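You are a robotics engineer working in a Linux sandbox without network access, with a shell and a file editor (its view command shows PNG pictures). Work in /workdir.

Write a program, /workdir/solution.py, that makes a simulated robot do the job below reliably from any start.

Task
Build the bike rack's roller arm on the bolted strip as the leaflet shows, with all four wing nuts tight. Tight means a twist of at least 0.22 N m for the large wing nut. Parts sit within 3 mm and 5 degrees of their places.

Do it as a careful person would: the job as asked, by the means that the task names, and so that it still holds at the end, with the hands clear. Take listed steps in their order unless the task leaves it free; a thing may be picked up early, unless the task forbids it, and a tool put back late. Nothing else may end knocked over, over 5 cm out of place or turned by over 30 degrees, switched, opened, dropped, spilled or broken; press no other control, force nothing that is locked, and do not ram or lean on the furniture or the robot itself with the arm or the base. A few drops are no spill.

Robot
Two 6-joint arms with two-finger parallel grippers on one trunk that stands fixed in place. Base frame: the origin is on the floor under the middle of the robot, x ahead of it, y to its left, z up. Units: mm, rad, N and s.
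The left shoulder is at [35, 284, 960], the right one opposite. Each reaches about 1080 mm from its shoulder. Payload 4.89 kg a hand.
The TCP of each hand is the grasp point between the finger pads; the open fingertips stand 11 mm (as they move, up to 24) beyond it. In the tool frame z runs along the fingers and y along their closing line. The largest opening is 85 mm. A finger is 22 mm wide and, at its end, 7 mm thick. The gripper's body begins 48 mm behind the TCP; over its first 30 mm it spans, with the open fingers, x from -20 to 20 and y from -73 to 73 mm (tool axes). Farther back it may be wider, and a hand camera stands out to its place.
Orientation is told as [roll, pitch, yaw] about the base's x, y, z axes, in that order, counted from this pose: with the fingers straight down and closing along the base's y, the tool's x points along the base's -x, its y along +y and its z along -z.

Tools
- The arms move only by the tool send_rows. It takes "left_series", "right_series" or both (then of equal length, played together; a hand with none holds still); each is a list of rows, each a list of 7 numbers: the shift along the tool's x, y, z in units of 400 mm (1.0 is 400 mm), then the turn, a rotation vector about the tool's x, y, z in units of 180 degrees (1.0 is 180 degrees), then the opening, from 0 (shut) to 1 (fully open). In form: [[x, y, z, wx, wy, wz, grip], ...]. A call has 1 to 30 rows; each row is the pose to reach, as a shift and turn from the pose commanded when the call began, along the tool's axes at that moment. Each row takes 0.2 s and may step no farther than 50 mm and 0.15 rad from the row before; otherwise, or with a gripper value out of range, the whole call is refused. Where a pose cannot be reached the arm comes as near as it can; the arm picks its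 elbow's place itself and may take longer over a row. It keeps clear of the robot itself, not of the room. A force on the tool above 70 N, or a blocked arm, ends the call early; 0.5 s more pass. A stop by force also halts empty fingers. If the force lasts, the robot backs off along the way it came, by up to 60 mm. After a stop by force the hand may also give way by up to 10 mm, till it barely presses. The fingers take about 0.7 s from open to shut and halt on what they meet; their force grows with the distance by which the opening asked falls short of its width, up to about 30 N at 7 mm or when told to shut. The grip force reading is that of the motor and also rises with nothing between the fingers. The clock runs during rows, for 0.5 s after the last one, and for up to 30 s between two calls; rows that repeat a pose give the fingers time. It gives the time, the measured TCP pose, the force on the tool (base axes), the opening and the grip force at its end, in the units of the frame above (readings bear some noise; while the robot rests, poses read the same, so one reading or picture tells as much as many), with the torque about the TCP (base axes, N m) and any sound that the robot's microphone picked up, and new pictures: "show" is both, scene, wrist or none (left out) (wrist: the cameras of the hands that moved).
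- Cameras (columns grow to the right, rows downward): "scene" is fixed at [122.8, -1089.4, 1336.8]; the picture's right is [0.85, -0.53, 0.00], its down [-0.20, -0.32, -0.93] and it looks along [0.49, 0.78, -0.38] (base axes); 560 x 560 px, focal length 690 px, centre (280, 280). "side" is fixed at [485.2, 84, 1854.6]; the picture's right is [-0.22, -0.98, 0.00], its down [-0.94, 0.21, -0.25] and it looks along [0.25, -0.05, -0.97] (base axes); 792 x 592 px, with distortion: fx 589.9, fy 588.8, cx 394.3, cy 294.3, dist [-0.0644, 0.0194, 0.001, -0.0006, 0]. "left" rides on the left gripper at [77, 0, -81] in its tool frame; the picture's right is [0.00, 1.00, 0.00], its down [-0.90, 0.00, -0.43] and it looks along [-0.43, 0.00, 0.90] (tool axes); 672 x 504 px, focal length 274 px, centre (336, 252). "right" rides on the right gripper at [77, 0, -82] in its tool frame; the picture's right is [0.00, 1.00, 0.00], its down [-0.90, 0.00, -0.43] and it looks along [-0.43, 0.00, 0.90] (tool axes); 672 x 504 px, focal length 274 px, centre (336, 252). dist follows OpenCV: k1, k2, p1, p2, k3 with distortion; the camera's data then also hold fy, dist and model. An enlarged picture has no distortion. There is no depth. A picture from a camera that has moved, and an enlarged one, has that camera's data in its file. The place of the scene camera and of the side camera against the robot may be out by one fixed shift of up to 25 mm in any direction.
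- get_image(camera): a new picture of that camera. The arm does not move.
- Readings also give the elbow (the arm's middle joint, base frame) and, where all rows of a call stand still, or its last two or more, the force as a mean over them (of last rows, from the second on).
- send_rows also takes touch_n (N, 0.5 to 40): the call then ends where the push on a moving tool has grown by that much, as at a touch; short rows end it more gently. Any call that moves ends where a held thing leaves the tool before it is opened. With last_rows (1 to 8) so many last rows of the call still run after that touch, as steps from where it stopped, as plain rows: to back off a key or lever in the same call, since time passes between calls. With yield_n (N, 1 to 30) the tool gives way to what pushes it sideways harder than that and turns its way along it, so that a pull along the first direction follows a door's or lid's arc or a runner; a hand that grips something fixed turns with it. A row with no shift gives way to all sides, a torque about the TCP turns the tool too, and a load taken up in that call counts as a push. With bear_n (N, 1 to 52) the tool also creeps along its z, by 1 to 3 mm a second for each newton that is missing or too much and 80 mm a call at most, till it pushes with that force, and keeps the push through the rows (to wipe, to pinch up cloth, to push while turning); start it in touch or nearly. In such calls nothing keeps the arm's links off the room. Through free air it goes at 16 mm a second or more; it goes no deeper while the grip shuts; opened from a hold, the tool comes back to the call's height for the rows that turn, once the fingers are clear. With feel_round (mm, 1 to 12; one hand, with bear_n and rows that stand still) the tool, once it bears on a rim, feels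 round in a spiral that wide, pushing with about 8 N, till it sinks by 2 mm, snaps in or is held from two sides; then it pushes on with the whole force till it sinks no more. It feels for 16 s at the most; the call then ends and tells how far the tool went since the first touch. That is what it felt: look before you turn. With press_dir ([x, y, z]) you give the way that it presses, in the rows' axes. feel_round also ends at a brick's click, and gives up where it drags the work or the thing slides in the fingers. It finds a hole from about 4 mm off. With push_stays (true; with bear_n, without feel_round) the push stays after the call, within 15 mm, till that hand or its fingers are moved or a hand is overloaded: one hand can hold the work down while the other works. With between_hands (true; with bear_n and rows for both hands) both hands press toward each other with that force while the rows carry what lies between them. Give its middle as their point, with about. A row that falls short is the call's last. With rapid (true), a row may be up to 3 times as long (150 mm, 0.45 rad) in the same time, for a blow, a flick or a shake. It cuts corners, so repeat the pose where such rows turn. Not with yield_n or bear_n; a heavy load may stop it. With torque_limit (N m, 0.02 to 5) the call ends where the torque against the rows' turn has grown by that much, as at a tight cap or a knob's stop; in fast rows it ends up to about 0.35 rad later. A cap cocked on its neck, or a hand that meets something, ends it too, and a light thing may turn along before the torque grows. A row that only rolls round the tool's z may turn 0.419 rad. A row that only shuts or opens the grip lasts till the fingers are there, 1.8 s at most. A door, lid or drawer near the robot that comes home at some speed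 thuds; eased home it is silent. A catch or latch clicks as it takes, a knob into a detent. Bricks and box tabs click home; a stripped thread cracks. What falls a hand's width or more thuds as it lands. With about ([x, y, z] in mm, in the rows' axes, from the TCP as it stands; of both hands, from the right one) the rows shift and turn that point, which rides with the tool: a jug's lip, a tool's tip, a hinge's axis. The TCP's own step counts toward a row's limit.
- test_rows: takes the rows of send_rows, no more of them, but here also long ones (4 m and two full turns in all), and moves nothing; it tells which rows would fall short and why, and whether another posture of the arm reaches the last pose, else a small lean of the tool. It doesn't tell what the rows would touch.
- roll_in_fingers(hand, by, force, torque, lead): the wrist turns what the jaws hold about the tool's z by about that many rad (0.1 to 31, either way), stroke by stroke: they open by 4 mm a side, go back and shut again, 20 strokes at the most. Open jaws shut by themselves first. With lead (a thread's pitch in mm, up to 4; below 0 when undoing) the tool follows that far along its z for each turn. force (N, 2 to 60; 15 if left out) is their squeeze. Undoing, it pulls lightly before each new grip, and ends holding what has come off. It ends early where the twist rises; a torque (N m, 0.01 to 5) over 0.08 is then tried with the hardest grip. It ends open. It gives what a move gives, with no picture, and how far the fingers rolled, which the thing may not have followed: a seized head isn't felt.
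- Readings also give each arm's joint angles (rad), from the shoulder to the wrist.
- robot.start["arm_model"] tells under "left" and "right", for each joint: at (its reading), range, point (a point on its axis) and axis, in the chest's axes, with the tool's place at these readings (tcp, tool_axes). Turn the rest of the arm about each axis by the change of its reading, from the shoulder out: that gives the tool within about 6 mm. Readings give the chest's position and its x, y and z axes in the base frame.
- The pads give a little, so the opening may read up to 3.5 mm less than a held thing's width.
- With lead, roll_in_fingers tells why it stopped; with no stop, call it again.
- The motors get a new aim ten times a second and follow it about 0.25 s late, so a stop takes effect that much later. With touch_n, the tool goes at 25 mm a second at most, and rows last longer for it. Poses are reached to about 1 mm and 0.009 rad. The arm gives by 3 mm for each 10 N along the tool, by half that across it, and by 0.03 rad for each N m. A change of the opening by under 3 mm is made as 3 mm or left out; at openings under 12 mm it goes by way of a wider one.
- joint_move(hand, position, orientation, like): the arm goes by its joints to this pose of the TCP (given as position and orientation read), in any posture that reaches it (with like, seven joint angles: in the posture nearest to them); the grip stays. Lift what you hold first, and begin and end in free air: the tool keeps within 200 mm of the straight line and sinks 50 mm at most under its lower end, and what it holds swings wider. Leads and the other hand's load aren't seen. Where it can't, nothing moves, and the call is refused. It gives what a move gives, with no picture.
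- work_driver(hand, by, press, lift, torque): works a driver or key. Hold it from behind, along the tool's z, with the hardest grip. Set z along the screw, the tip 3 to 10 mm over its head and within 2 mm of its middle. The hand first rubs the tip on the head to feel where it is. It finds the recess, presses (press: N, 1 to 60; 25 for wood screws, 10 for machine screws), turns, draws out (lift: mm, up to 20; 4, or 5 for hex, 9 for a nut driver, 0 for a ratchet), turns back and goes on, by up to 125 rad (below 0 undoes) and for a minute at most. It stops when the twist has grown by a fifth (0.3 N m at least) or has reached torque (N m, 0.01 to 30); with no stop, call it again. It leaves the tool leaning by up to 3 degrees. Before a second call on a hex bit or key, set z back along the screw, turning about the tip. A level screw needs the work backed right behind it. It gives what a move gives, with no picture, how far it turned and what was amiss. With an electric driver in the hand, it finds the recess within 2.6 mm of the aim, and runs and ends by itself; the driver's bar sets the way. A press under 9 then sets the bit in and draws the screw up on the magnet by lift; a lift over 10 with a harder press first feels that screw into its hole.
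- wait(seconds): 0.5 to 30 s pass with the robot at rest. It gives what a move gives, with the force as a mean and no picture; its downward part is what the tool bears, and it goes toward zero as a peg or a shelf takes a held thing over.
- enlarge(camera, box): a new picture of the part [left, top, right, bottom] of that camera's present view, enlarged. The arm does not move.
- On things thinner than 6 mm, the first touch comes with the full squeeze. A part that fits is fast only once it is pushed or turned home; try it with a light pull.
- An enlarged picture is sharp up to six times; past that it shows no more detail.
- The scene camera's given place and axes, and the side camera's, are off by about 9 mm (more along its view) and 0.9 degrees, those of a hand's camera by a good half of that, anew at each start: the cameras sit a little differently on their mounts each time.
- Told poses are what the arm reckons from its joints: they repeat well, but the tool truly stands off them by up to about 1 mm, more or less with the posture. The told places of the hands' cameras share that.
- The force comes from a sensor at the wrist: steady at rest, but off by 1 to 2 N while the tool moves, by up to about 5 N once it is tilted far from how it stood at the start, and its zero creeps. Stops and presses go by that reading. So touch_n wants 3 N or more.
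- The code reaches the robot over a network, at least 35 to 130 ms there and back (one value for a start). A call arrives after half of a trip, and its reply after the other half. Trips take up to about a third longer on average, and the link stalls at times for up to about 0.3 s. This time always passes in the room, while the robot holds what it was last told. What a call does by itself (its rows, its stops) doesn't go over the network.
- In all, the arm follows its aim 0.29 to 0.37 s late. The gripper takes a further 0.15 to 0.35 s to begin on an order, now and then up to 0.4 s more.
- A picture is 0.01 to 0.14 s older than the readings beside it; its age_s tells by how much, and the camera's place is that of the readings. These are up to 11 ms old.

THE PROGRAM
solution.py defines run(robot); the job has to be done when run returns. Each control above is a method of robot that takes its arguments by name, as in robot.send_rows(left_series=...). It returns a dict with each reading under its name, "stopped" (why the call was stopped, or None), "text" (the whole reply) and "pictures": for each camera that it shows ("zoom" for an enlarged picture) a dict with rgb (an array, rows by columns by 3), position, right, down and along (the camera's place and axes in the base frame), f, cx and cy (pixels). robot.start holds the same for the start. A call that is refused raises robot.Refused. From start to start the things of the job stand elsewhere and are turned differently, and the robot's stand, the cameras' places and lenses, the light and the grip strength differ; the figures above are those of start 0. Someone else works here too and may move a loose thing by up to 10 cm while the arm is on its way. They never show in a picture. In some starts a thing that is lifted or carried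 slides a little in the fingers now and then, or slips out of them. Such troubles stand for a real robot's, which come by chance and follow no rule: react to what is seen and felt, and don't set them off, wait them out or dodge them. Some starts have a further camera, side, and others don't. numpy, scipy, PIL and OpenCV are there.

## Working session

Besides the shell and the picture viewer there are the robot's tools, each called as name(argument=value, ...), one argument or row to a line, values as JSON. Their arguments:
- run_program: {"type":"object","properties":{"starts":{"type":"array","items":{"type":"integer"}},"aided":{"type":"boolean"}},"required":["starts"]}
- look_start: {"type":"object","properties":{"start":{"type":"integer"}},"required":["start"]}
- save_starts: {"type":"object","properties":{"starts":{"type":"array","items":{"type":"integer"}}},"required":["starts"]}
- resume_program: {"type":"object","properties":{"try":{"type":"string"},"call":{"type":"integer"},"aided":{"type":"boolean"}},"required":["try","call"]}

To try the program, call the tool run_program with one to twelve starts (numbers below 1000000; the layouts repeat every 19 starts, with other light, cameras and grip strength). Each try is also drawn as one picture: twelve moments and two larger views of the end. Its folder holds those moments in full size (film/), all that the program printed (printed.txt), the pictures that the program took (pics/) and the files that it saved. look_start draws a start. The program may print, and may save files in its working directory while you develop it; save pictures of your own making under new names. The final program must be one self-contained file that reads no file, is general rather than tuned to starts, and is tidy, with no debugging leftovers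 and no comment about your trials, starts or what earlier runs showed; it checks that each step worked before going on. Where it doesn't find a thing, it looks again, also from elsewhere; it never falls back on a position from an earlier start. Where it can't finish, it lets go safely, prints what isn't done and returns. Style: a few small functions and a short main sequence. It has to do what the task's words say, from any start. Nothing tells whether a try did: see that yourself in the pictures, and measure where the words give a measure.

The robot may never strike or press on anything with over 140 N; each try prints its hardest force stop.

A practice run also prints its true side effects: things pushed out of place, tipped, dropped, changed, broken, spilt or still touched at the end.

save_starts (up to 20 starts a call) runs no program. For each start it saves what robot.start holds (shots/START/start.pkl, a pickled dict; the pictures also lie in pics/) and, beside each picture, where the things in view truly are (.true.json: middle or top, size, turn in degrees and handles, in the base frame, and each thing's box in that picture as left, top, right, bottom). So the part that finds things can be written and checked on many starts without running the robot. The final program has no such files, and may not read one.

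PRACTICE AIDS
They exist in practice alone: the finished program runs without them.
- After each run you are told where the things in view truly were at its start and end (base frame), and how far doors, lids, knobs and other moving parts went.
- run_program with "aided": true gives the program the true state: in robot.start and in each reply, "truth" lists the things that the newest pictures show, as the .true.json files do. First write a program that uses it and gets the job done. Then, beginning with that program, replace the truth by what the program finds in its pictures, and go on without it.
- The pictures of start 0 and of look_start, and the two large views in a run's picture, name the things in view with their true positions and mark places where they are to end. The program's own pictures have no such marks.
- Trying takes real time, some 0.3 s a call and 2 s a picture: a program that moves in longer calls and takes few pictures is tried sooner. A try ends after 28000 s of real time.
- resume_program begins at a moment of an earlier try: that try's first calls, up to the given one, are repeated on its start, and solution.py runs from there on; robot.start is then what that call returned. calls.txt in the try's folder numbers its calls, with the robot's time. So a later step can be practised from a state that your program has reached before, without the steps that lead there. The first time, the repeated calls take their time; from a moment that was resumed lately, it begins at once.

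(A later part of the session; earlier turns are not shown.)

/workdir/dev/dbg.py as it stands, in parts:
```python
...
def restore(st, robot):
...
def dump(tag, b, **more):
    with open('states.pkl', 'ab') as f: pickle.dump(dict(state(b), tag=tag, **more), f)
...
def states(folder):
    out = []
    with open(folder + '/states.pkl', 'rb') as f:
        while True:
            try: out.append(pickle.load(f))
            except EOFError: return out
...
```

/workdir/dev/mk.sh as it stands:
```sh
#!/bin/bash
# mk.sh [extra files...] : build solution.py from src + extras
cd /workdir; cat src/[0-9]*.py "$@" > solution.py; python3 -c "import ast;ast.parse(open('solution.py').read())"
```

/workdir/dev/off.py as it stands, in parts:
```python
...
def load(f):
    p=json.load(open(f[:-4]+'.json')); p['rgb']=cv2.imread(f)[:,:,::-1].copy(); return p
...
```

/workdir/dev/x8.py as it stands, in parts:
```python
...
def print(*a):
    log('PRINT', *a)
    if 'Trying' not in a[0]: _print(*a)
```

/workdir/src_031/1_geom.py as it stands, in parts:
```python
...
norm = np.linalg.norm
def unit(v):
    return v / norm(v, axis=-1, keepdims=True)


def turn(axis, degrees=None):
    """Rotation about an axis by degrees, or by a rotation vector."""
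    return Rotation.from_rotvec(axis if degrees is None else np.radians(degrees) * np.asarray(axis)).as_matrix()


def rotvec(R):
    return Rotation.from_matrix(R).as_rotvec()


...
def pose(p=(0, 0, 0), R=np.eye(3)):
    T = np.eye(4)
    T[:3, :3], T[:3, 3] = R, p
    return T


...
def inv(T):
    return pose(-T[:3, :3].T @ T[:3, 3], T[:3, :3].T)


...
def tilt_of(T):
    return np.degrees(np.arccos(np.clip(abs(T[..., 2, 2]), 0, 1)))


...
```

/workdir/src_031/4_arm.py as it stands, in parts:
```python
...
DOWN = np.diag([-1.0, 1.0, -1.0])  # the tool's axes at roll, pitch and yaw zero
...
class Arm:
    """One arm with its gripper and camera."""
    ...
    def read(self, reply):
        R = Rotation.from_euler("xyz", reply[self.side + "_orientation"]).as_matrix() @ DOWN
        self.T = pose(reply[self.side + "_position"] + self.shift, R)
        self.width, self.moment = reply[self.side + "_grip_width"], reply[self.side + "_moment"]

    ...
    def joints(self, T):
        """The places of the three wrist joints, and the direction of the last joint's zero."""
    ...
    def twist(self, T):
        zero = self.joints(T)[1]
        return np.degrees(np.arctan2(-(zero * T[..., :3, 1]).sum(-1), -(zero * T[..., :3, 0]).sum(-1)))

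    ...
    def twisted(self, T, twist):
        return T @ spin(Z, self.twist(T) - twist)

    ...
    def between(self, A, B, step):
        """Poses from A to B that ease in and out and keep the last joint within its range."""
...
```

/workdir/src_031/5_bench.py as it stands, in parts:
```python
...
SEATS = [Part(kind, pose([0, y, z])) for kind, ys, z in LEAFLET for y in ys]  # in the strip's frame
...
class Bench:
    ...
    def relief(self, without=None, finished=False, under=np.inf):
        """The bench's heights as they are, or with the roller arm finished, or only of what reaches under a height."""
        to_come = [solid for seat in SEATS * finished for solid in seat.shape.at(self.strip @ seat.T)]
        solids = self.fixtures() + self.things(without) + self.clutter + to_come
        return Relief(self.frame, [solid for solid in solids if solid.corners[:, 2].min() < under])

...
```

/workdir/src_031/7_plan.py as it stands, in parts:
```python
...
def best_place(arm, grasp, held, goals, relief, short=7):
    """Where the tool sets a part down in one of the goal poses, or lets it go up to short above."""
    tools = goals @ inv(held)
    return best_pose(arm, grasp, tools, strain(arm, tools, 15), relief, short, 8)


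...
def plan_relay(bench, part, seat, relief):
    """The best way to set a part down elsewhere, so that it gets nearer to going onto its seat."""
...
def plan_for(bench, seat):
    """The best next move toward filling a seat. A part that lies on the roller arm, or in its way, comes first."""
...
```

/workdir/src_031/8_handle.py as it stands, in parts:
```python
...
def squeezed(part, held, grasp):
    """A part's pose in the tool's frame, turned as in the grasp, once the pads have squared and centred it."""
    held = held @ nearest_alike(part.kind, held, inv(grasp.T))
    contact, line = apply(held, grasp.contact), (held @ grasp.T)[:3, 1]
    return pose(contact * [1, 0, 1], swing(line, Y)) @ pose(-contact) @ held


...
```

View /workdir/runs/031_start7009/film.png

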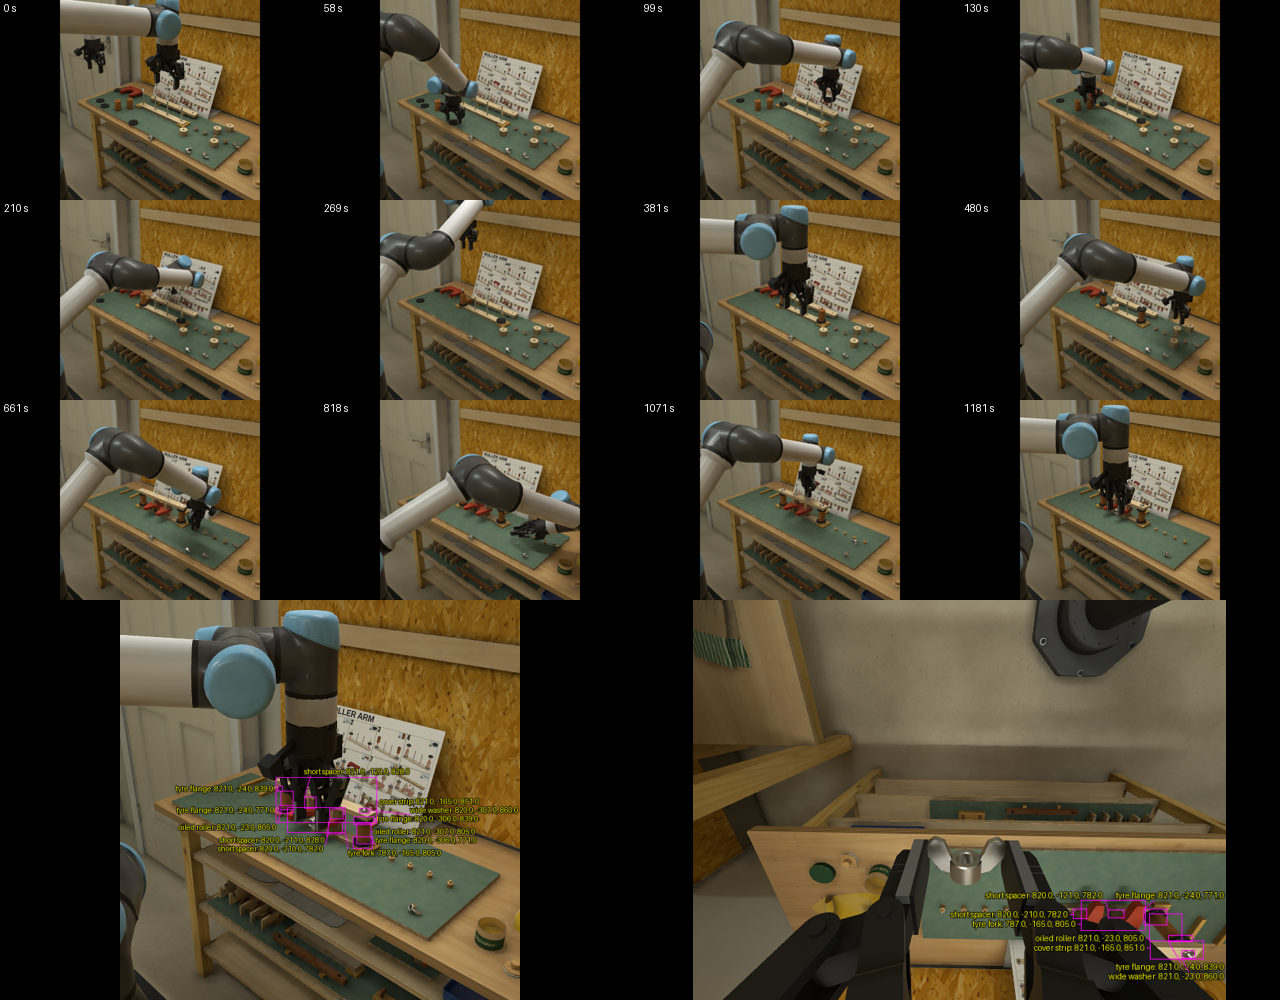

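```bash
cd /workdir; cat dev/off.py; cat > tmp/a2.py <<'E'
exec(open('dev/rp.py').read())
out={}
for s in (7009,7015,7006,7002):
    f=f'runs/031_start{s}'; S=states(f)
    st=[x for x in S if x['tag']=='locate'][-1]
    b=restore(st,None); arm=b.arms[1]; part=b.loose[st['index']]
    seat=SEATS[len(b.mounted)]
    plan=plan_relay(b,part,seat,b.relief(part))
    held=inv(plan.grasp.T); b.loose.remove(part)
    pl=best_place(plan.arm,plan.grasp,held,plan.goals,b.relief())
    T=pl.tool; J,zero=plan.arm.joints(T)
    x,y,_=J[0]-arm.shoulder; plane=np.arctan2(y,x)-np.arcsin(arm.offset/np.hypot(x,y)); across=np.array([-np.sin(plane),np.cos(plane),0])
    print(s,plan.arm.side,'cost',round(plan.cost),'place',round(pl.cost),T[:3,3].round(),'z',T[:3,2].round(2).tolist(),'x',T[:3,0].round(2).tolist(),'tilt',round(tilt_of(T)),'twist',round(arm.twist(T)),'z.across %.2f'%(T[:3,2]@across),J.round().tolist(),'zero',zero.round(2).tolist())
    out[s]=T
pickle.dump(out,open('tmp/bad.pkl','wb'))
E
OMP_NUM_THREADS=1 timeout 400 python3 tmp/a2.py; python3 - <<'E'
import pickle,glob
f=sorted(glob.glob('/workdir/shots/*/start.pkl'))[0]
s=pickle.load(open(f,'rb')); print(f); print(s['arm_model']['right'])
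E
```

```text
# offline helpers
import glob, json, sys, os, pickle, time
for _f in sorted(glob.glob('/workdir/src/[0-9]*.py')): exec(compile(open(_f).read(),_f,'exec'))
np.set_printoptions(precision=2,suppress=True,linewidth=170)
def told_pose(p): return pose(p["position"], Rotation.from_matrix(np.c_[p["right"],p["down"],p["along"]]).as_matrix())
def heading(v): return np.degrees(np.arctan2(v[1], v[0]))
def load(f):
    p=json.load(open(f[:-4]+'.json')); p['rgb']=cv2.imread(f)[:,:,::-1].copy(); return p
def draw(view,items,k=1,crop=None,solids=()):
    im=cv2.resize(view.rgb[:,:,::-1].clip(0,255).astype(np.uint8),None,fx=k,fy=k,interpolation=cv2.INTER_CUBIC); U=[]
    for s in solids:
        uv=(view.project(s.corners)+0.5)*k-0.5; n=len(uv)//2
        for a in (uv[:n],uv[n:]): cv2.polylines(im,[(a*16).astype(np.int32)],True,(255,255,0),1,cv2.LINE_AA,4)
    for s,T in items:
        _,uv,_,_=view.visible_edges(s,T); U.append(uv)
        for u in (uv+0.5)*k-0.5: cv2.circle(im,tuple((u*16).astype(int)),14,(255,0,255),-1,cv2.LINE_AA,4)
    if crop:
        U=np.vstack(U)*k
        if len(U)==0: U=np.array([[336*k,252*k]])
        c=(U.min(0)+U.max(0))/2; r=max((U.max(0)-U.min(0)).max()*0.65,30)
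        im=cv2.resize(cv2.getRectSubPix(im,(int(2*r),int(2*r)),tuple(map(float,c))),(crop,crop),interpolation=cv2.INTER_AREA)
    return im
def sheet(ims,cols,out='tmp/s1.png'):
    ims=list(ims)
    while len(ims)%cols: ims.append(np.zeros_like(ims[0]))
    cv2.imwrite(out,np.vstack([np.hstack(ims[i:i+cols]) for i in range(0,len(ims),cols)]))
def label(im,t,y=14):
    cv2.putText(im,t,(3,y),0,0.45,(0,0,0),3); cv2.putText(im,t,(3,y),0,0.45,(0,255,255),1); return im
COVER={0:(920,-15),1:(870,-165),2:(820,-165),3:(820,-65),4:(920,-15),5:(770,-65),6:(770,-65),7:(920,-15),8:(920,35),9:(820,-115),10:(970,-15),11:(870,-15),12:(870,-65),13:(820,-15),14:(920,-165),15:(820,-15),16:(920,-115),17:(920,-165),18:(870,-115)}
HAVE=[0,1,2,3,4,5,7,8,9,10,11,13,14,15,17,18]
def getlog(n): return pickle.load(open(glob.glob(f'/workdir/runs/01[01]_start{n}/log.pkl')[0],'rb'))
def tiles(log,side):
    P=[p for tag,s,T,p in log if tag=='tile' and s==side]
    a, b, c, d = (np.asarray(tile["rgb"], np.float32)[..., :3] + 1 for tile in P)
    top, bottom = (np.hstack([l, r * np.median(l[:, -2:] / r[:, :2], (0, 1))]) for l, r in ((a, b), (c, d)))
    return dict(P[0],rgb=np.vstack([top, bottom * np.median(top[-2:] / bottom[:2], (0, 1))]))
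def truth(n):
    out=[]
    for f in glob.glob(f'/workdir/shots/{n}/pics/*.true.json'):
        for t in json.load(open(f))['things']:
            if not any(t['centre']==o['centre'] for o in out): out.append(t)
    return out
EYE=pickle.load(open('/workdir/tmp/eye.pkl','rb'))
def logview(n,side,T,p):
    E0,E=EYE[n,side]; return View(p,pose(T[:3,3],told_pose(p)[:3,:3]@E0[:3,:3].T)@E)
def survey_view(n,side,log=None):
    log=log or getlog(n); T=[T for tag,s,T,p in log if s==side and tag=='tile'][0]; return logview(n,side,T,tiles(log,side))
7009 right cost 276 place 24 [ 739. -441.  777.] z [-0.44, 0.16, -0.88] x [-0.83, 0.3, 0.47] tilt 28 twist -5 z.across 0.05 [[846.0, -481.0, 990.0], [761.0, -459.0, 1037.0], [728.0, -589.0, 1037.0]] zero [0.86, -0.22, -0.47]
7015 right cost 264 place 101 [697. 120. 772.] z [0.81, -0.47, -0.35] x [0.3, -0.18, 0.94] tilt 69 twist 125 z.across -0.91 [[501.0, 234.0, 857.0], [443.0, 173.0, 804.0], [539.0, 80.0, 804.0]] zero [0.59, 0.61, 0.53]
7006 right cost 265 place 24 [ 738. -442.  777.] z [-0.44, 0.16, -0.88] x [-0.83, 0.3, 0.47] tilt 28 twist -5 z.across 0.05 [[844.0, -481.0, 991.0], [758.0, -459.0, 1038.0], [725.0, -589.0, 1038.0]] zero [0.86, -0.22, -0.46]
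7002 left cost 255 place 99 [835. 279. 773.] z [-0.24, -0.9, -0.36] x [-0.09, -0.35, 0.93] tilt 69 twist 13 z.across -0.51 [[894.0, 497.0, 860.0], [834.0, 481.0, 939.0], [801.0, 611.0, 939.0]] zero [0.59, 0.15, -0.79]
/workdir/shots/0/start.pkl
{'at': [0.06266, -0.1028, 0.0, 1.76784, 1.66278, 1.57062, 0.06144], 'range': [[-2.96706, 2.96706], [-1.65806, 1.95477], [0.0, 0.0], [0.03491, 2.86234], [-1.15192, 4.76475], [-2.96706, 2.96706], [-3.05433, 3.05433]], 'point': [[60.0, -420.0, 0.0], [51.4, -282.3, 0.0], [51.4, -282.3, 0.0], [16.0, -415.7, 422.8], [405.5, -391.3, 385.9], [397.6, -264.6, 385.9], [497.1, -258.3, 285.7]], 'axis': [[0.0, 0.0, 1.0], [-0.0625, 0.998, 0.0], [0.0, 0.0, 0.0], [-0.0625, 0.998, 0.0], [0.0625, -0.998, 0.0], [-0.998, -0.0625, 0.0023], [-0.0023, 0.0, -1.0]], 'slides': [False, False, False, False, False, False, False], 'tcp': [496.8, -258.3, 143.6], 'tool_axes': [[-1.0, -0.0011, 0.0023], [-0.0011, 1.0, 0.0], [-0.0023, 0.0, -1.0]]}
```

```bash
cd /workdir; cat > tmp/a2.py <<'E'
exec(open('dev/rp.py').read())
out={}
for s in (7009,7015,7006,7002):
    f=f'runs/031_start{s}'; S=states(f)
    st0,st=[x for x in S if x['tag']=='locate'][-2:]
    b=restore(st0,None); arm=b.arms[1]; part=b.loose[st0['index']]; part.T=st0['before']
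    seat=SEATS[len(b.mounted)]
    plan=plan_for(b,seat)
    print(s,plan.arm.side,round(plan.cost),'tilt',round(tilt_of(plan.tool)),'twist',round(plan.arm.twist(plan.tool)),plan.part is part, part.moves,len(part.misses))
    b1=restore(st,None); arm=b1.arms[1]; p1=b1.loose[st['index']]
    held=squeezed(p1,inv(arm.T)@p1.T,plan.grasp); b.loose.remove(plan.part)
    for h in (inv(plan.grasp.T),held):
        pl=best_place(plan.arm,plan.grasp,h,plan.goals,b.relief())
        T=pl.tool; J,zero=plan.arm.joints(T)
        x,y,_=J[0]-arm.shoulder; plane=np.arctan2(y,x)-np.arcsin(arm.offset/np.hypot(x,y)); across=np.array([-np.sin(plane),np.cos(plane),0])
        print('  place',round(pl.cost),T[:3,3].round(),'z',T[:3,2].round(2).tolist(),'x',T[:3,0].round(2).tolist(),'tilt',round(tilt_of(T)),'twist',round(arm.twist(T)),'z.across %.2f'%(T[:3,2]@across),J.round().tolist(),'zero',zero.round(2).tolist())
    out[s]=T
pickle.dump(out,open('tmp/bad.pkl','wb'))
E
OMP_NUM_THREADS=1 timeout 500 python3 tmp/a2.py
```

```text
7009 right 260 tilt 24 twist -58 True 0 0
  place 97 [ 741. -458.  773.] z [-0.25, 0.9, -0.36] x [-0.1, 0.35, 0.93] tilt 69 twist -20 z.across 0.67 [[801.0, -675.0, 860.0], [758.0, -652.0, 947.0], [693.0, -769.0, 947.0]] zero [0.43, -0.23, -0.87]
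  place 128 [ 731. -422.  775.] z [0.25, -0.91, -0.34] x [0.09, -0.33, 0.94] tilt 70 twist 112 z.across -0.93 [[670.0, -203.0, 857.0], [578.0, -215.0, 823.0], [595.0, -348.0, 823.0]] zero [0.93, 0.12, 0.35]
7015 right 271 tilt 24 twist 51 True 0 0
  place 102 [697. 120. 772.] z [0.81, -0.48, -0.34] x [0.29, -0.18, 0.94] tilt 70 twist 124 z.across -0.92 [[501.0, 237.0, 855.0], [443.0, 175.0, 802.0], [540.0, 83.0, 802.0]] zero [0.59, 0.62, 0.52]
  place 101 [697. 120. 772.] z [0.8, -0.48, -0.35] x [0.3, -0.18, 0.94] tilt 70 twist 123 z.across -0.91 [[502.0, 236.0, 857.0], [443.0, 174.0, 805.0], [540.0, 82.0, 805.0]] zero [0.59, 0.62, 0.51]
7006 right 247 tilt 24 twist 139 True 0 0
  place 94 [ 740. -459.  773.] z [-0.25, 0.9, -0.37] x [-0.1, 0.35, 0.93] tilt 69 twist -21 z.across 0.67 [[799.0, -676.0, 861.0], [756.0, -652.0, 948.0], [691.0, -770.0, 948.0]] zero [0.43, -0.24, -0.87]
  place 113 [ 730. -422.  774.] z [0.25, -0.9, -0.35] x [0.09, -0.34, 0.94] tilt 70 twist 111 z.across -0.93 [[670.0, -203.0, 858.0], [577.0, -216.0, 825.0], [595.0, -349.0, 825.0]] zero [0.93, 0.12, 0.34]
7002 right 265 tilt 24 twist -5 True 0 0
  place 104 [747. 194. 773.] z [0.82, -0.46, -0.34] x [0.3, -0.17, 0.94] tilt 70 twist 124 z.across -0.91 [[549.0, 307.0, 855.0], [492.0, 244.0, 802.0], [590.0, 153.0, 802.0]] zero [0.58, 0.62, 0.53]
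  place 100 [747. 194. 772.] z [0.81, -0.46, -0.36] x [0.32, -0.18, 0.93] tilt 69 twist 123 z.across -0.91 [[551.0, 306.0, 860.0], [492.0, 243.0, 809.0], [590.0, 151.0, 809.0]] zero [0.59, 0.63, 0.51]
```

```bash
cd /workdir
cat > dev/x9.py <<'E'

def run(robot):
    arm = Arm(robot, "right"); start = arm.T
    out = open('log.txt', 'w')
    def rows_of(poses):
        rows, prev = [], None
        for T in poses:
            D = inv(start) @ T; r = rotvec(D[:3, :3])
            if prev is not None and norm(r) > 1e-6:
                r = min((r, r - 2 * np.pi * unit(r)), key=lambda v: norm(v - prev))
            prev = r; rows.append([*(D[:3, 3] / 400), *(r / np.pi), 0.5])
        return rows
    for sign in (-1, 1):
      for pitch in (-60, -30, 0, 30, 60):
        for twist in (-120, -60, 0, 60, 120):
            centre = np.array([700, -286., 1100])
            x, y, _ = centre - arm.shoulder; plane = np.arctan2(y, x) - np.arcsin(arm.offset / np.hypot(x, y))
            R0 = turn(Z, np.degrees(plane)) @ turn(Y, pitch)
            poses = []
            for a in range(0, 81, 4):
                R = R0 @ turn(X, sign * a) @ DOWN
                poses.append(arm.twisted(pose(centre + arm.hand * R[:, 2], R), twist))
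            way = arm.between(start, poses[0], 42); way = [way[int(k)] for k in np.linspace(0, len(way) - 1, 9)][1:-1]
            T = poses[-1]; J, zero = arm.joints(T)
            try:
                r = robot.test_rows(right_series=rows_of(way + poses))
                text = r['text']
            except robot.Refused as e: text = 'REFUSED ' + str(e)
            across = np.array([-np.sin(plane), np.cos(plane), 0])
            out.write(f'{sign} pitch {pitch} twist {twist} z.a {T[:3,2]@across:.2f} zero_z {zero[2]:.2f} n0 {len(way)}: {text[:700]}\n'); out.flush()
E
bash dev/mk.sh dev/x9.py
```

```text
(no output)
```

run_program(
  starts=[2],
)

```text
start 2: the program ran to its end; ended at 4 s after 50 calls; force stops 0; side effects: none; picture: runs/032_start2/film.png
truly, at the start (base frame, mm): tyre flange middle [564.0, 284.0, 756.0], turned 64.0 degrees; tyre flange middle [664.0, 276.0, 756.0], turned -15.0 degrees; oiled roller middle [658.0, -83.0, 782.0], turned 68.0 degrees; tyre flange middle [547.0, 197.0, 756.0], turned -13.0 degrees; tyre flange middle [705.0, 202.0, 756.0], turned -74.0 degrees; oiled roller middle [639.0, -23.0, 782.0], turned -133.0 degrees; short spacer middle [541.0, -434.0, 767.0], turned 159.0 degrees; short spacer middle [796.0, -592.0, 767.0], turned 105.0 degrees; short spacer middle [805.0, -457.0, 767.0], turned -90.0 degrees; short spacer middle [661.0, -449.0, 767.0], turned 173.0 degrees; tyre fork middle [792.0, 165.0, 771.0], turned -90.0 degrees; cover strip middle [820.0, -165.0, 771.0], turned -90.0 degrees; wide washer middle [720.0, -400.0, 765.0], turned -90.0 degrees; wide washer middle [720.0, -455.0, 765.0], turned -90.0 degrees; wide washer middle [720.0, -510.0, 765.0], turned -90.0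 degrees; wide washer middle [720.0, -565.0, 765.0], turned -90.0 degrees
truly, at the end (base frame, mm): tyre flange middle [564.0, 284.0, 756.0], turned 64.0 degrees; tyre flange middle [664.0, 276.0, 756.0], turned -15.0 degrees; oiled roller middle [658.0, -83.0, 782.0], turned 68.0 degrees; tyre flange middle [547.0, 197.0, 756.0], turned -13.0 degrees; tyre flange middle [705.0, 202.0, 756.0], turned -74.0 degrees; oiled roller middle [639.0, -23.0, 782.0], turned -133.0 degrees; short spacer middle [541.0, -434.0, 767.0], turned 159.0 degrees; short spacer middle [796.0, -592.0, 767.0], turned 105.0 degrees; short spacer middle [805.0, -457.0, 767.0], turned -90.0 degrees; short spacer middle [661.0, -449.0, 767.0], turned 173.0 degrees; tyre fork middle [792.0, 165.0, 771.0], turned -90.0 degrees; cover strip middle [820.0, -165.0, 771.0], turned -90.0 degrees; wide washer middle [720.0, -400.0, 765.0], turned -90.0 degrees; wide washer middle [720.0, -455.0, 765.0], turned -90.0 degrees; wide washer middle [720.0, -510.0, 765.0], turned -90.0 degrees; wide washer middle [720.0, -565.0, 765.0], turned -90.0 degrees
```

```bash
cd /workdir; cut -c1-420 runs/032_start2/log.txt | head -80
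```

```text
-1 pitch -60 twist -120 z.a -0.98 zero_z 0.87 n0 7: right hand would fall short: row 28 (row 28: the arm would meet the robot's body; short by 15.0 mm and 0.07 rad; no clear posture reaches the last pose from here; it does with the tool turned by [0.262, 0.035, 0.0] rad about the base axes)
-1 pitch -60 twist -60 z.a -0.98 zero_z 0.87 n0 7: right hand would fall short: row 23, 24, 25, 26, 27, 28 (row 23: the arm would meet the robot's body; short by 4.0 mm and 0.017 rad; no clear posture reaches the last pose from here; it does with the tool turned by [0.122, 0.035, -0.227] rad about the base axes)
-1 pitch -60 twist 0 z.a -0.98 zero_z 0.87 n0 7: every row is in reach
-1 pitch -60 twist 60 z.a -0.98 zero_z 0.87 n0 7: right hand would fall short: row 28 (row 28: the arm would meet the robot's body; short by 15.0 mm and 0.07 rad; no clear posture reaches the last pose from here; it does with the tool turned by [0.175, 0.052, -0.175] rad about the base axes)
-1 pitch -60 twist 120 z.a -0.98 zero_z 0.87 n0 7: right hand would fall short: row 23, 24, 25, 26, 27, 28 (row 23: the arm would meet the robot's body; short by 4.0 mm and 0.017 rad; no clear posture reaches the last pose from here; it does with the tool turned by [-0.244, -0.052, 0.07] rad about the base axes)
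-1 pitch -30 twist -120 z.a -0.98 zero_z 0.50 n0 7: right hand would fall short: row 27, 28 (row 27: the arm would meet the robot's body; short by 5.0 mm and 0.017 rad; no clear posture reaches the last pose from here; it does with the tool turned by [0.227, 0.035, -0.122] rad about the base axes)
-1 pitch -30 twist -60 z.a -0.98 zero_z 0.50 n0 7: right hand would fall short: row 23, 24, 25, 26, 27, 28 (row 23: the arm would meet the robot's body; short by 15.0 mm and 0.052 rad; another posture of the arm reaches the last pose)
-1 pitch -30 twist 0 z.a -0.98 zero_z 0.50 n0 7: every row is in reach
-1 pitch -30 twist 60 z.a -0.98 zero_z 0.50 n0 7: right hand would fall short: row 27, 28 (row 27: the arm would meet the robot's body; short by 5.0 mm and 0.017 rad; no clear posture reaches the last pose from here; it does with the tool turned by [0.07, 0.052, -0.244] rad about the base axes)
-1 pitch -30 twist 120 z.a -0.98 zero_z 0.50 n0 7: right hand would fall short: row 23, 24, 25, 26, 27, 28 (row 23: the arm would meet the robot's body; short by 15.0 mm and 0.052 rad; no clear posture reaches the last pose from here; it does with the tool turned by [0.0, -0.035, 0.262] rad about the base axes)
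-1 pitch 0 twist -120 z.a -0.98 zero_z 0.00 n0 7: right hand would fall short: row 27, 28 (row 27: the arm would meet the robot's body; short by 5.0 mm and 0.017 rad; no clear posture reaches the last pose from here; it does with the tool turned by [0.122, 0.035, -0.227] rad about the base axes)
-1 pitch 0 twist -60 z.a -0.98 zero_z 0.00 n0 7: right hand would fall short: row 23, 24, 25, 26, 27, 28 (row 23: the arm would meet the robot's body; short by 18.0 mm and 0.07 rad; no clear posture reaches the last pose from here; it does with the tool turned by [-0.14, 0.035, -0.227] rad about the base axes)
-1 pitch 0 twist 0 z.a -0.98 zero_z 0.00 n0 7: every row is in reach
-1 pitch 0 twist 60 z.a -0.98 zero_z 0.00 n0 7: right hand would fall short: row 27, 28 (row 27: the arm would meet the robot's body; short by 5.0 mm and 0.017 rad; no clear posture reaches the last pose from here; it does with the tool turned by [-0.07, 0.052, -0.244] rad about the base axes)
-1 pitch 0 twist 120 z.a -0.98 zero_z 0.00 n0 7: right hand would fall short: row 23, 24, 25, 26, 27, 28 (row 23: the arm would meet the robot's body; short by 18.0 mm and 0.07 rad; no clear posture reaches the last pose from here; it does with the tool turned by [0.14, -0.035, 0.227] rad about the base axes)
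-1 pitch 30 twist -120 z.a -0.98 zero_z -0.50 n0 7: right hand would fall short: row 28 (row 28: the arm would meet the robot's body; short by 13.0 mm and 0.052 rad; no clear posture reaches the last pose from here; it does with the tool turned by [0.0, 0.035, -0.262] rad about the base axes)
-1 pitch 30 twist -60 z.a -0.98 zero_z -0.50 n0 7: right hand would fall short: row 23, 24, 25, 26, 27, 28 (row 23: the arm would meet the robot's body; short by 9.0 mm and 0.035 rad; no clear posture reaches the last pose from here; it does with the tool turned by [0.227, -0.035, 0.122] rad about the base axes)
-1 pitch 30 twist 0 z.a -0.98 zero_z -0.50 n0 7: every row is in reach
-1 pitch 30 twist 60 z.a -0.98 zero_z -0.50 n0 7: right hand would fall short: row 28 (row 28: the arm would meet the robot's body; short by 13.0 mm and 0.052 rad; no clear posture reaches the last pose from here; it does with the tool turned by [-0.175, 0.052, -0.175] rad about the base axes)
-1 pitch 30 twist 120 z.a -0.98 zero_z -0.50 n0 7: right hand would fall short: row 23, 24, 25, 26, 27, 28 (row 23: the arm would meet the robot's body; short by 9.0 mm and 0.035 rad; no clear posture reaches the last pose from here; it does with the tool turned by [0.227, -0.035, 0.122] rad about the base axes)
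-1 pitch 60 twist -120 z.a -0.98 zero_z -0.87 n0 7: every row is in reach
-1 pitch 60 twist -60 z.a -0.98 zero_z -0.87 n0 7: right hand would fall short: row 24, 25, 26, 27, 28 (row 24: the arm would meet the robot's body; short by 12.0 mm and 0.052 rad; no clear posture reaches the last pose from here; it does with the tool turned by [0.262, -0.035, 0.0] rad about the base axes)
-1 pitch 60 twist 0 z.a -0.98 zero_z -0.87 n0 7: every row is in reach
-1 pitch 60 twist 60 z.a -0.98 zero_z -0.87 n0 7: every row is in reach
-1 pitch 60 twist 120 z.a -0.98 zero_z -0.87 n0 7: right hand would fall short: row 24, 25, 26, 27, 28 (row 24: the arm would meet the robot's body; short by 12.0 mm and 0.052 rad; no clear posture reaches the last pose from here; it does with the tool turned by [0.262, -0.035, 0.0] rad about the base axes)
1 pitch -60 twist -120 z.a 0.98 zero_z 0.87 n0 7: every row is in reach
1 pitch -60 twist -60 z.a 0.98 zero_z 0.87 n0 7: every row is in reach
1 pitch -60 twist 0 z.a 0.98 zero_z 0.87 n0 7: every row is in reach
1 pitch -60 twist 60 z.a 0.98 zero_z 0.87 n0 7: every row is in reach
1 pitch -60 twist 120 z.a 0.98 zero_z 0.87 n0 7: every row is in reach
1 pitch -30 twist -120 z.a 0.98 zero_z 0.50 n0 7: every row is in reach
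1 pitch -30 twist -60 z.a 0.98 zero_z 0.50 n0 7: every row is in reach
1 pitch -30 twist 0 z.a 0.98 zero_z 0.50 n0 7: every row is in reach
1 pitch -30 twist 60 z.a 0.98 zero_z 0.50 n0 7: every row is in reach
1 pitch -30 twist 120 z.a 0.98 zero_z 0.50 n0 7: every row is in reach
1 pitch 0 twist -120 z.a 0.98 zero_z -0.00 n0 7: every row is in reach
1 pitch 0 twist -60 z.a 0.98 zero_z -0.00 n0 7: every row is in reach
1 pitch 0 twist 0 z.a 0.98 zero_z -0.00 n0 7: every row is in reach
1 pitch 0 twist 60 z.a 0.98 zero_z -0.00 n0 7: every row is in reach
1 pitch 0 twist 120 z.a 0.98 zero_z -0.00 n0 7: every row is in reach
1 pitch 30 twist -120 z.a 0.98 zero_z -0.50 n0 7: every row is in reach
1 pitch 30 twist -60 z.a 0.98 zero_z -0.50 n0 7: every row is in reach
1 pitch 30 twist 0 z.a 0.98 zero_z -0.50 n0 7: every row is in reach
1 pitch 30 twist 60 z.a 0.98 zero_z -0.50 n0 7: every row is in reach
1 pitch 30 twist 120 z.a 0.98 zero_z -0.50 n0 7: every row is in reach
1 pitch 60 twist -120 z.a 0.98 zero_z -0.87 n0 7: every row is in reach
1 pitch 60 twist -60 z.a 0.98 zero_z -0.87 n0 7: every row is in reach
1 pitch 60 twist 0 z.a 0.98 zero_z -0.87 n0 7: every row is in reach
1 pitch 60 twist 60 z.a 0.98 zero_z -0.87 n0 7: every row is in reach
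1 pitch 60 twist 120 z.a 0.98 zero_z -0.87 n0 7: every row is in reach
```

```bash
cd /workdir; grep -l "fell short" runs/0[123]*/printed.txt runs/0[23]*/log.txt 2>/dev/null; cat runs/02[1-9]*/printed.txt runs/03[01]*/printed.txt | sed 's/[0-9.]\+/N/g' | sort | uniq -c | sort -rn | head -40; echo; cat runs/031*/log.txt | grep PRINT | sed 's/^.*PRINT//; s/\[.*//; s/[0-9.]\+/N/g' | sort | uniq -c | sort -rn
```

```text
runs/014_start0/printed.txt
runs/014_start1/printed.txt
runs/014_start5/printed.txt
runs/014_start9/printed.txt
runs/018_start17/printed.txt
runs/031_start7002/log.txt
runs/031_start7006/log.txt
runs/031_start7009/log.txt
    122 Trying again: droppedN
     61 The roller arm is built and its wing nuts are tightN
     42 Trying again: the fingers missed the washerN
     28 Trying again: the washer is not where it wasN
     25 Trying again: the nut left the fingersN
     22 Trying again: no nut can be takenN
     18 Trying again: the spacer is not where it wasN
     14 Trying again: no fork can be takenN
     13 Trying again: the nut is not where it wasN
     13 Trying again: stopped in row N (left hand): the force on the tool passed its limit at N N (the readings are from after the stop); the commanded pose is now the measured oneN
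     10 Trying again: the fingers missed the nutN
     10 Trying again: no cover can be takenN
      9 Trying again: the nut could not be lined up with its boltN
      7 Trying again: the spacer left the fingersN
      7 Trying again: the roller left the fingersN
      7 Trying again: the roller is not where it wasN
      7 Trying again: no washer can be takenN
      7 Trying again: no spacer can be takenN
      6 Trying again: the flange is not where it wasN
      5 Trying again: the flange left the fingersN
      5 Trying again: something is in the way of the forkN
      5 Not done: no nut could be put onN Still to do: nutN
      5 Not done: no fork could be put onN Still to do: fork, spacer, spacer, cover, washer, washer, washer, washer, nut, nut, nut, nutN
      4 flange [-N   N    N] dropped N -> [array([-N,   N,    N])]
      4 Trying again: stopped in row N (right hand): the held thing left the tool; the commanded pose is now the measured oneN
      3 Trying again: the washer left the fingersN
      3 Not done: no spacer could be put onN Still to do: spacer, cover, washer, washer, washer, washer, nut, nut, nut, nutN
      3 Not done: no nut could be put onN Still to do: nut, nutN
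      3 Not done: no cover could be put onN Still to do: cover, washer, washer, washer, washer, nut, nut, nut, nutN
      2 nut [-N -N   -N] dropped N -> [array([-N, -N,   -N])]
      2 flange [-N  N    N] dropped N -> [array([-N,  N,    N])]
      2 flange [-N  N    N] dropped N -> []
      2 Trying again: the spacer does not go down its boltN
      2 Trying again: the fork left the fingersN
      2 Trying again: the flange could not be lined up with its boltN
      2 Trying again: the fingers missed the rollerN
      2 Trying again: the cover is not where it wasN
      1 spacer [-N -N   N] dropped N -> [array([-N, -N,   N])]
      1 spacer [-N -N   N] dropped N -> []
      1 nut [-N -N   -N] dropped N -> [array([-N, -N,    N])]

    112  Trying again: droppedN
     42  DROP nut row N 
     22  DROP spacer row N 
     21  DROP roller row N 
     17  DROP flange row N 
     13  Trying again: the flange is not where it wasN
     10  DROP washer row N 
      6  The roller arm is built and its wing nuts are tightN
      5  Trying again: the roller is not where it wasN
      4  FAILED no nut could be put on
      3  Trying again: the nut left the fingersN
      3  Trying again: the arm fell shortN
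      3  Trying again: something is in the way of the nutN
      3  Trying again: no spacer can be takenN
      3  Not done: no nut could be put onN Still to do: nut, nutN
      2  Trying again: the spacer is not where it wasN
      2  Trying again: the flange left the fingersN
      1  Trying again: there is no room for the rollerN
      1  Trying again: the spacer left the fingersN
      1  Trying again: the roller left the fingersN
      1  Trying again: the nut sits askew in the fingersN
      1  Trying again: no nut can be takenN
      1  Not done: no spacer could be put onN Still to do: spacer, cover, washer, washer, washer, washer, nut, nut, nut, nutN
      1  Not done: no nut could be put onN Still to do: nutN
      1  Not done: no flange could be put onN Still to do: flange, roller, roller, flange, flange, spacer, spacer, fork, spacer, spacer, cover, washer, washer, washer, washer, nut, nut, nut, nutN
      1  FAILED no spacer could be put on
      1  FAILED no flange could be put on
```

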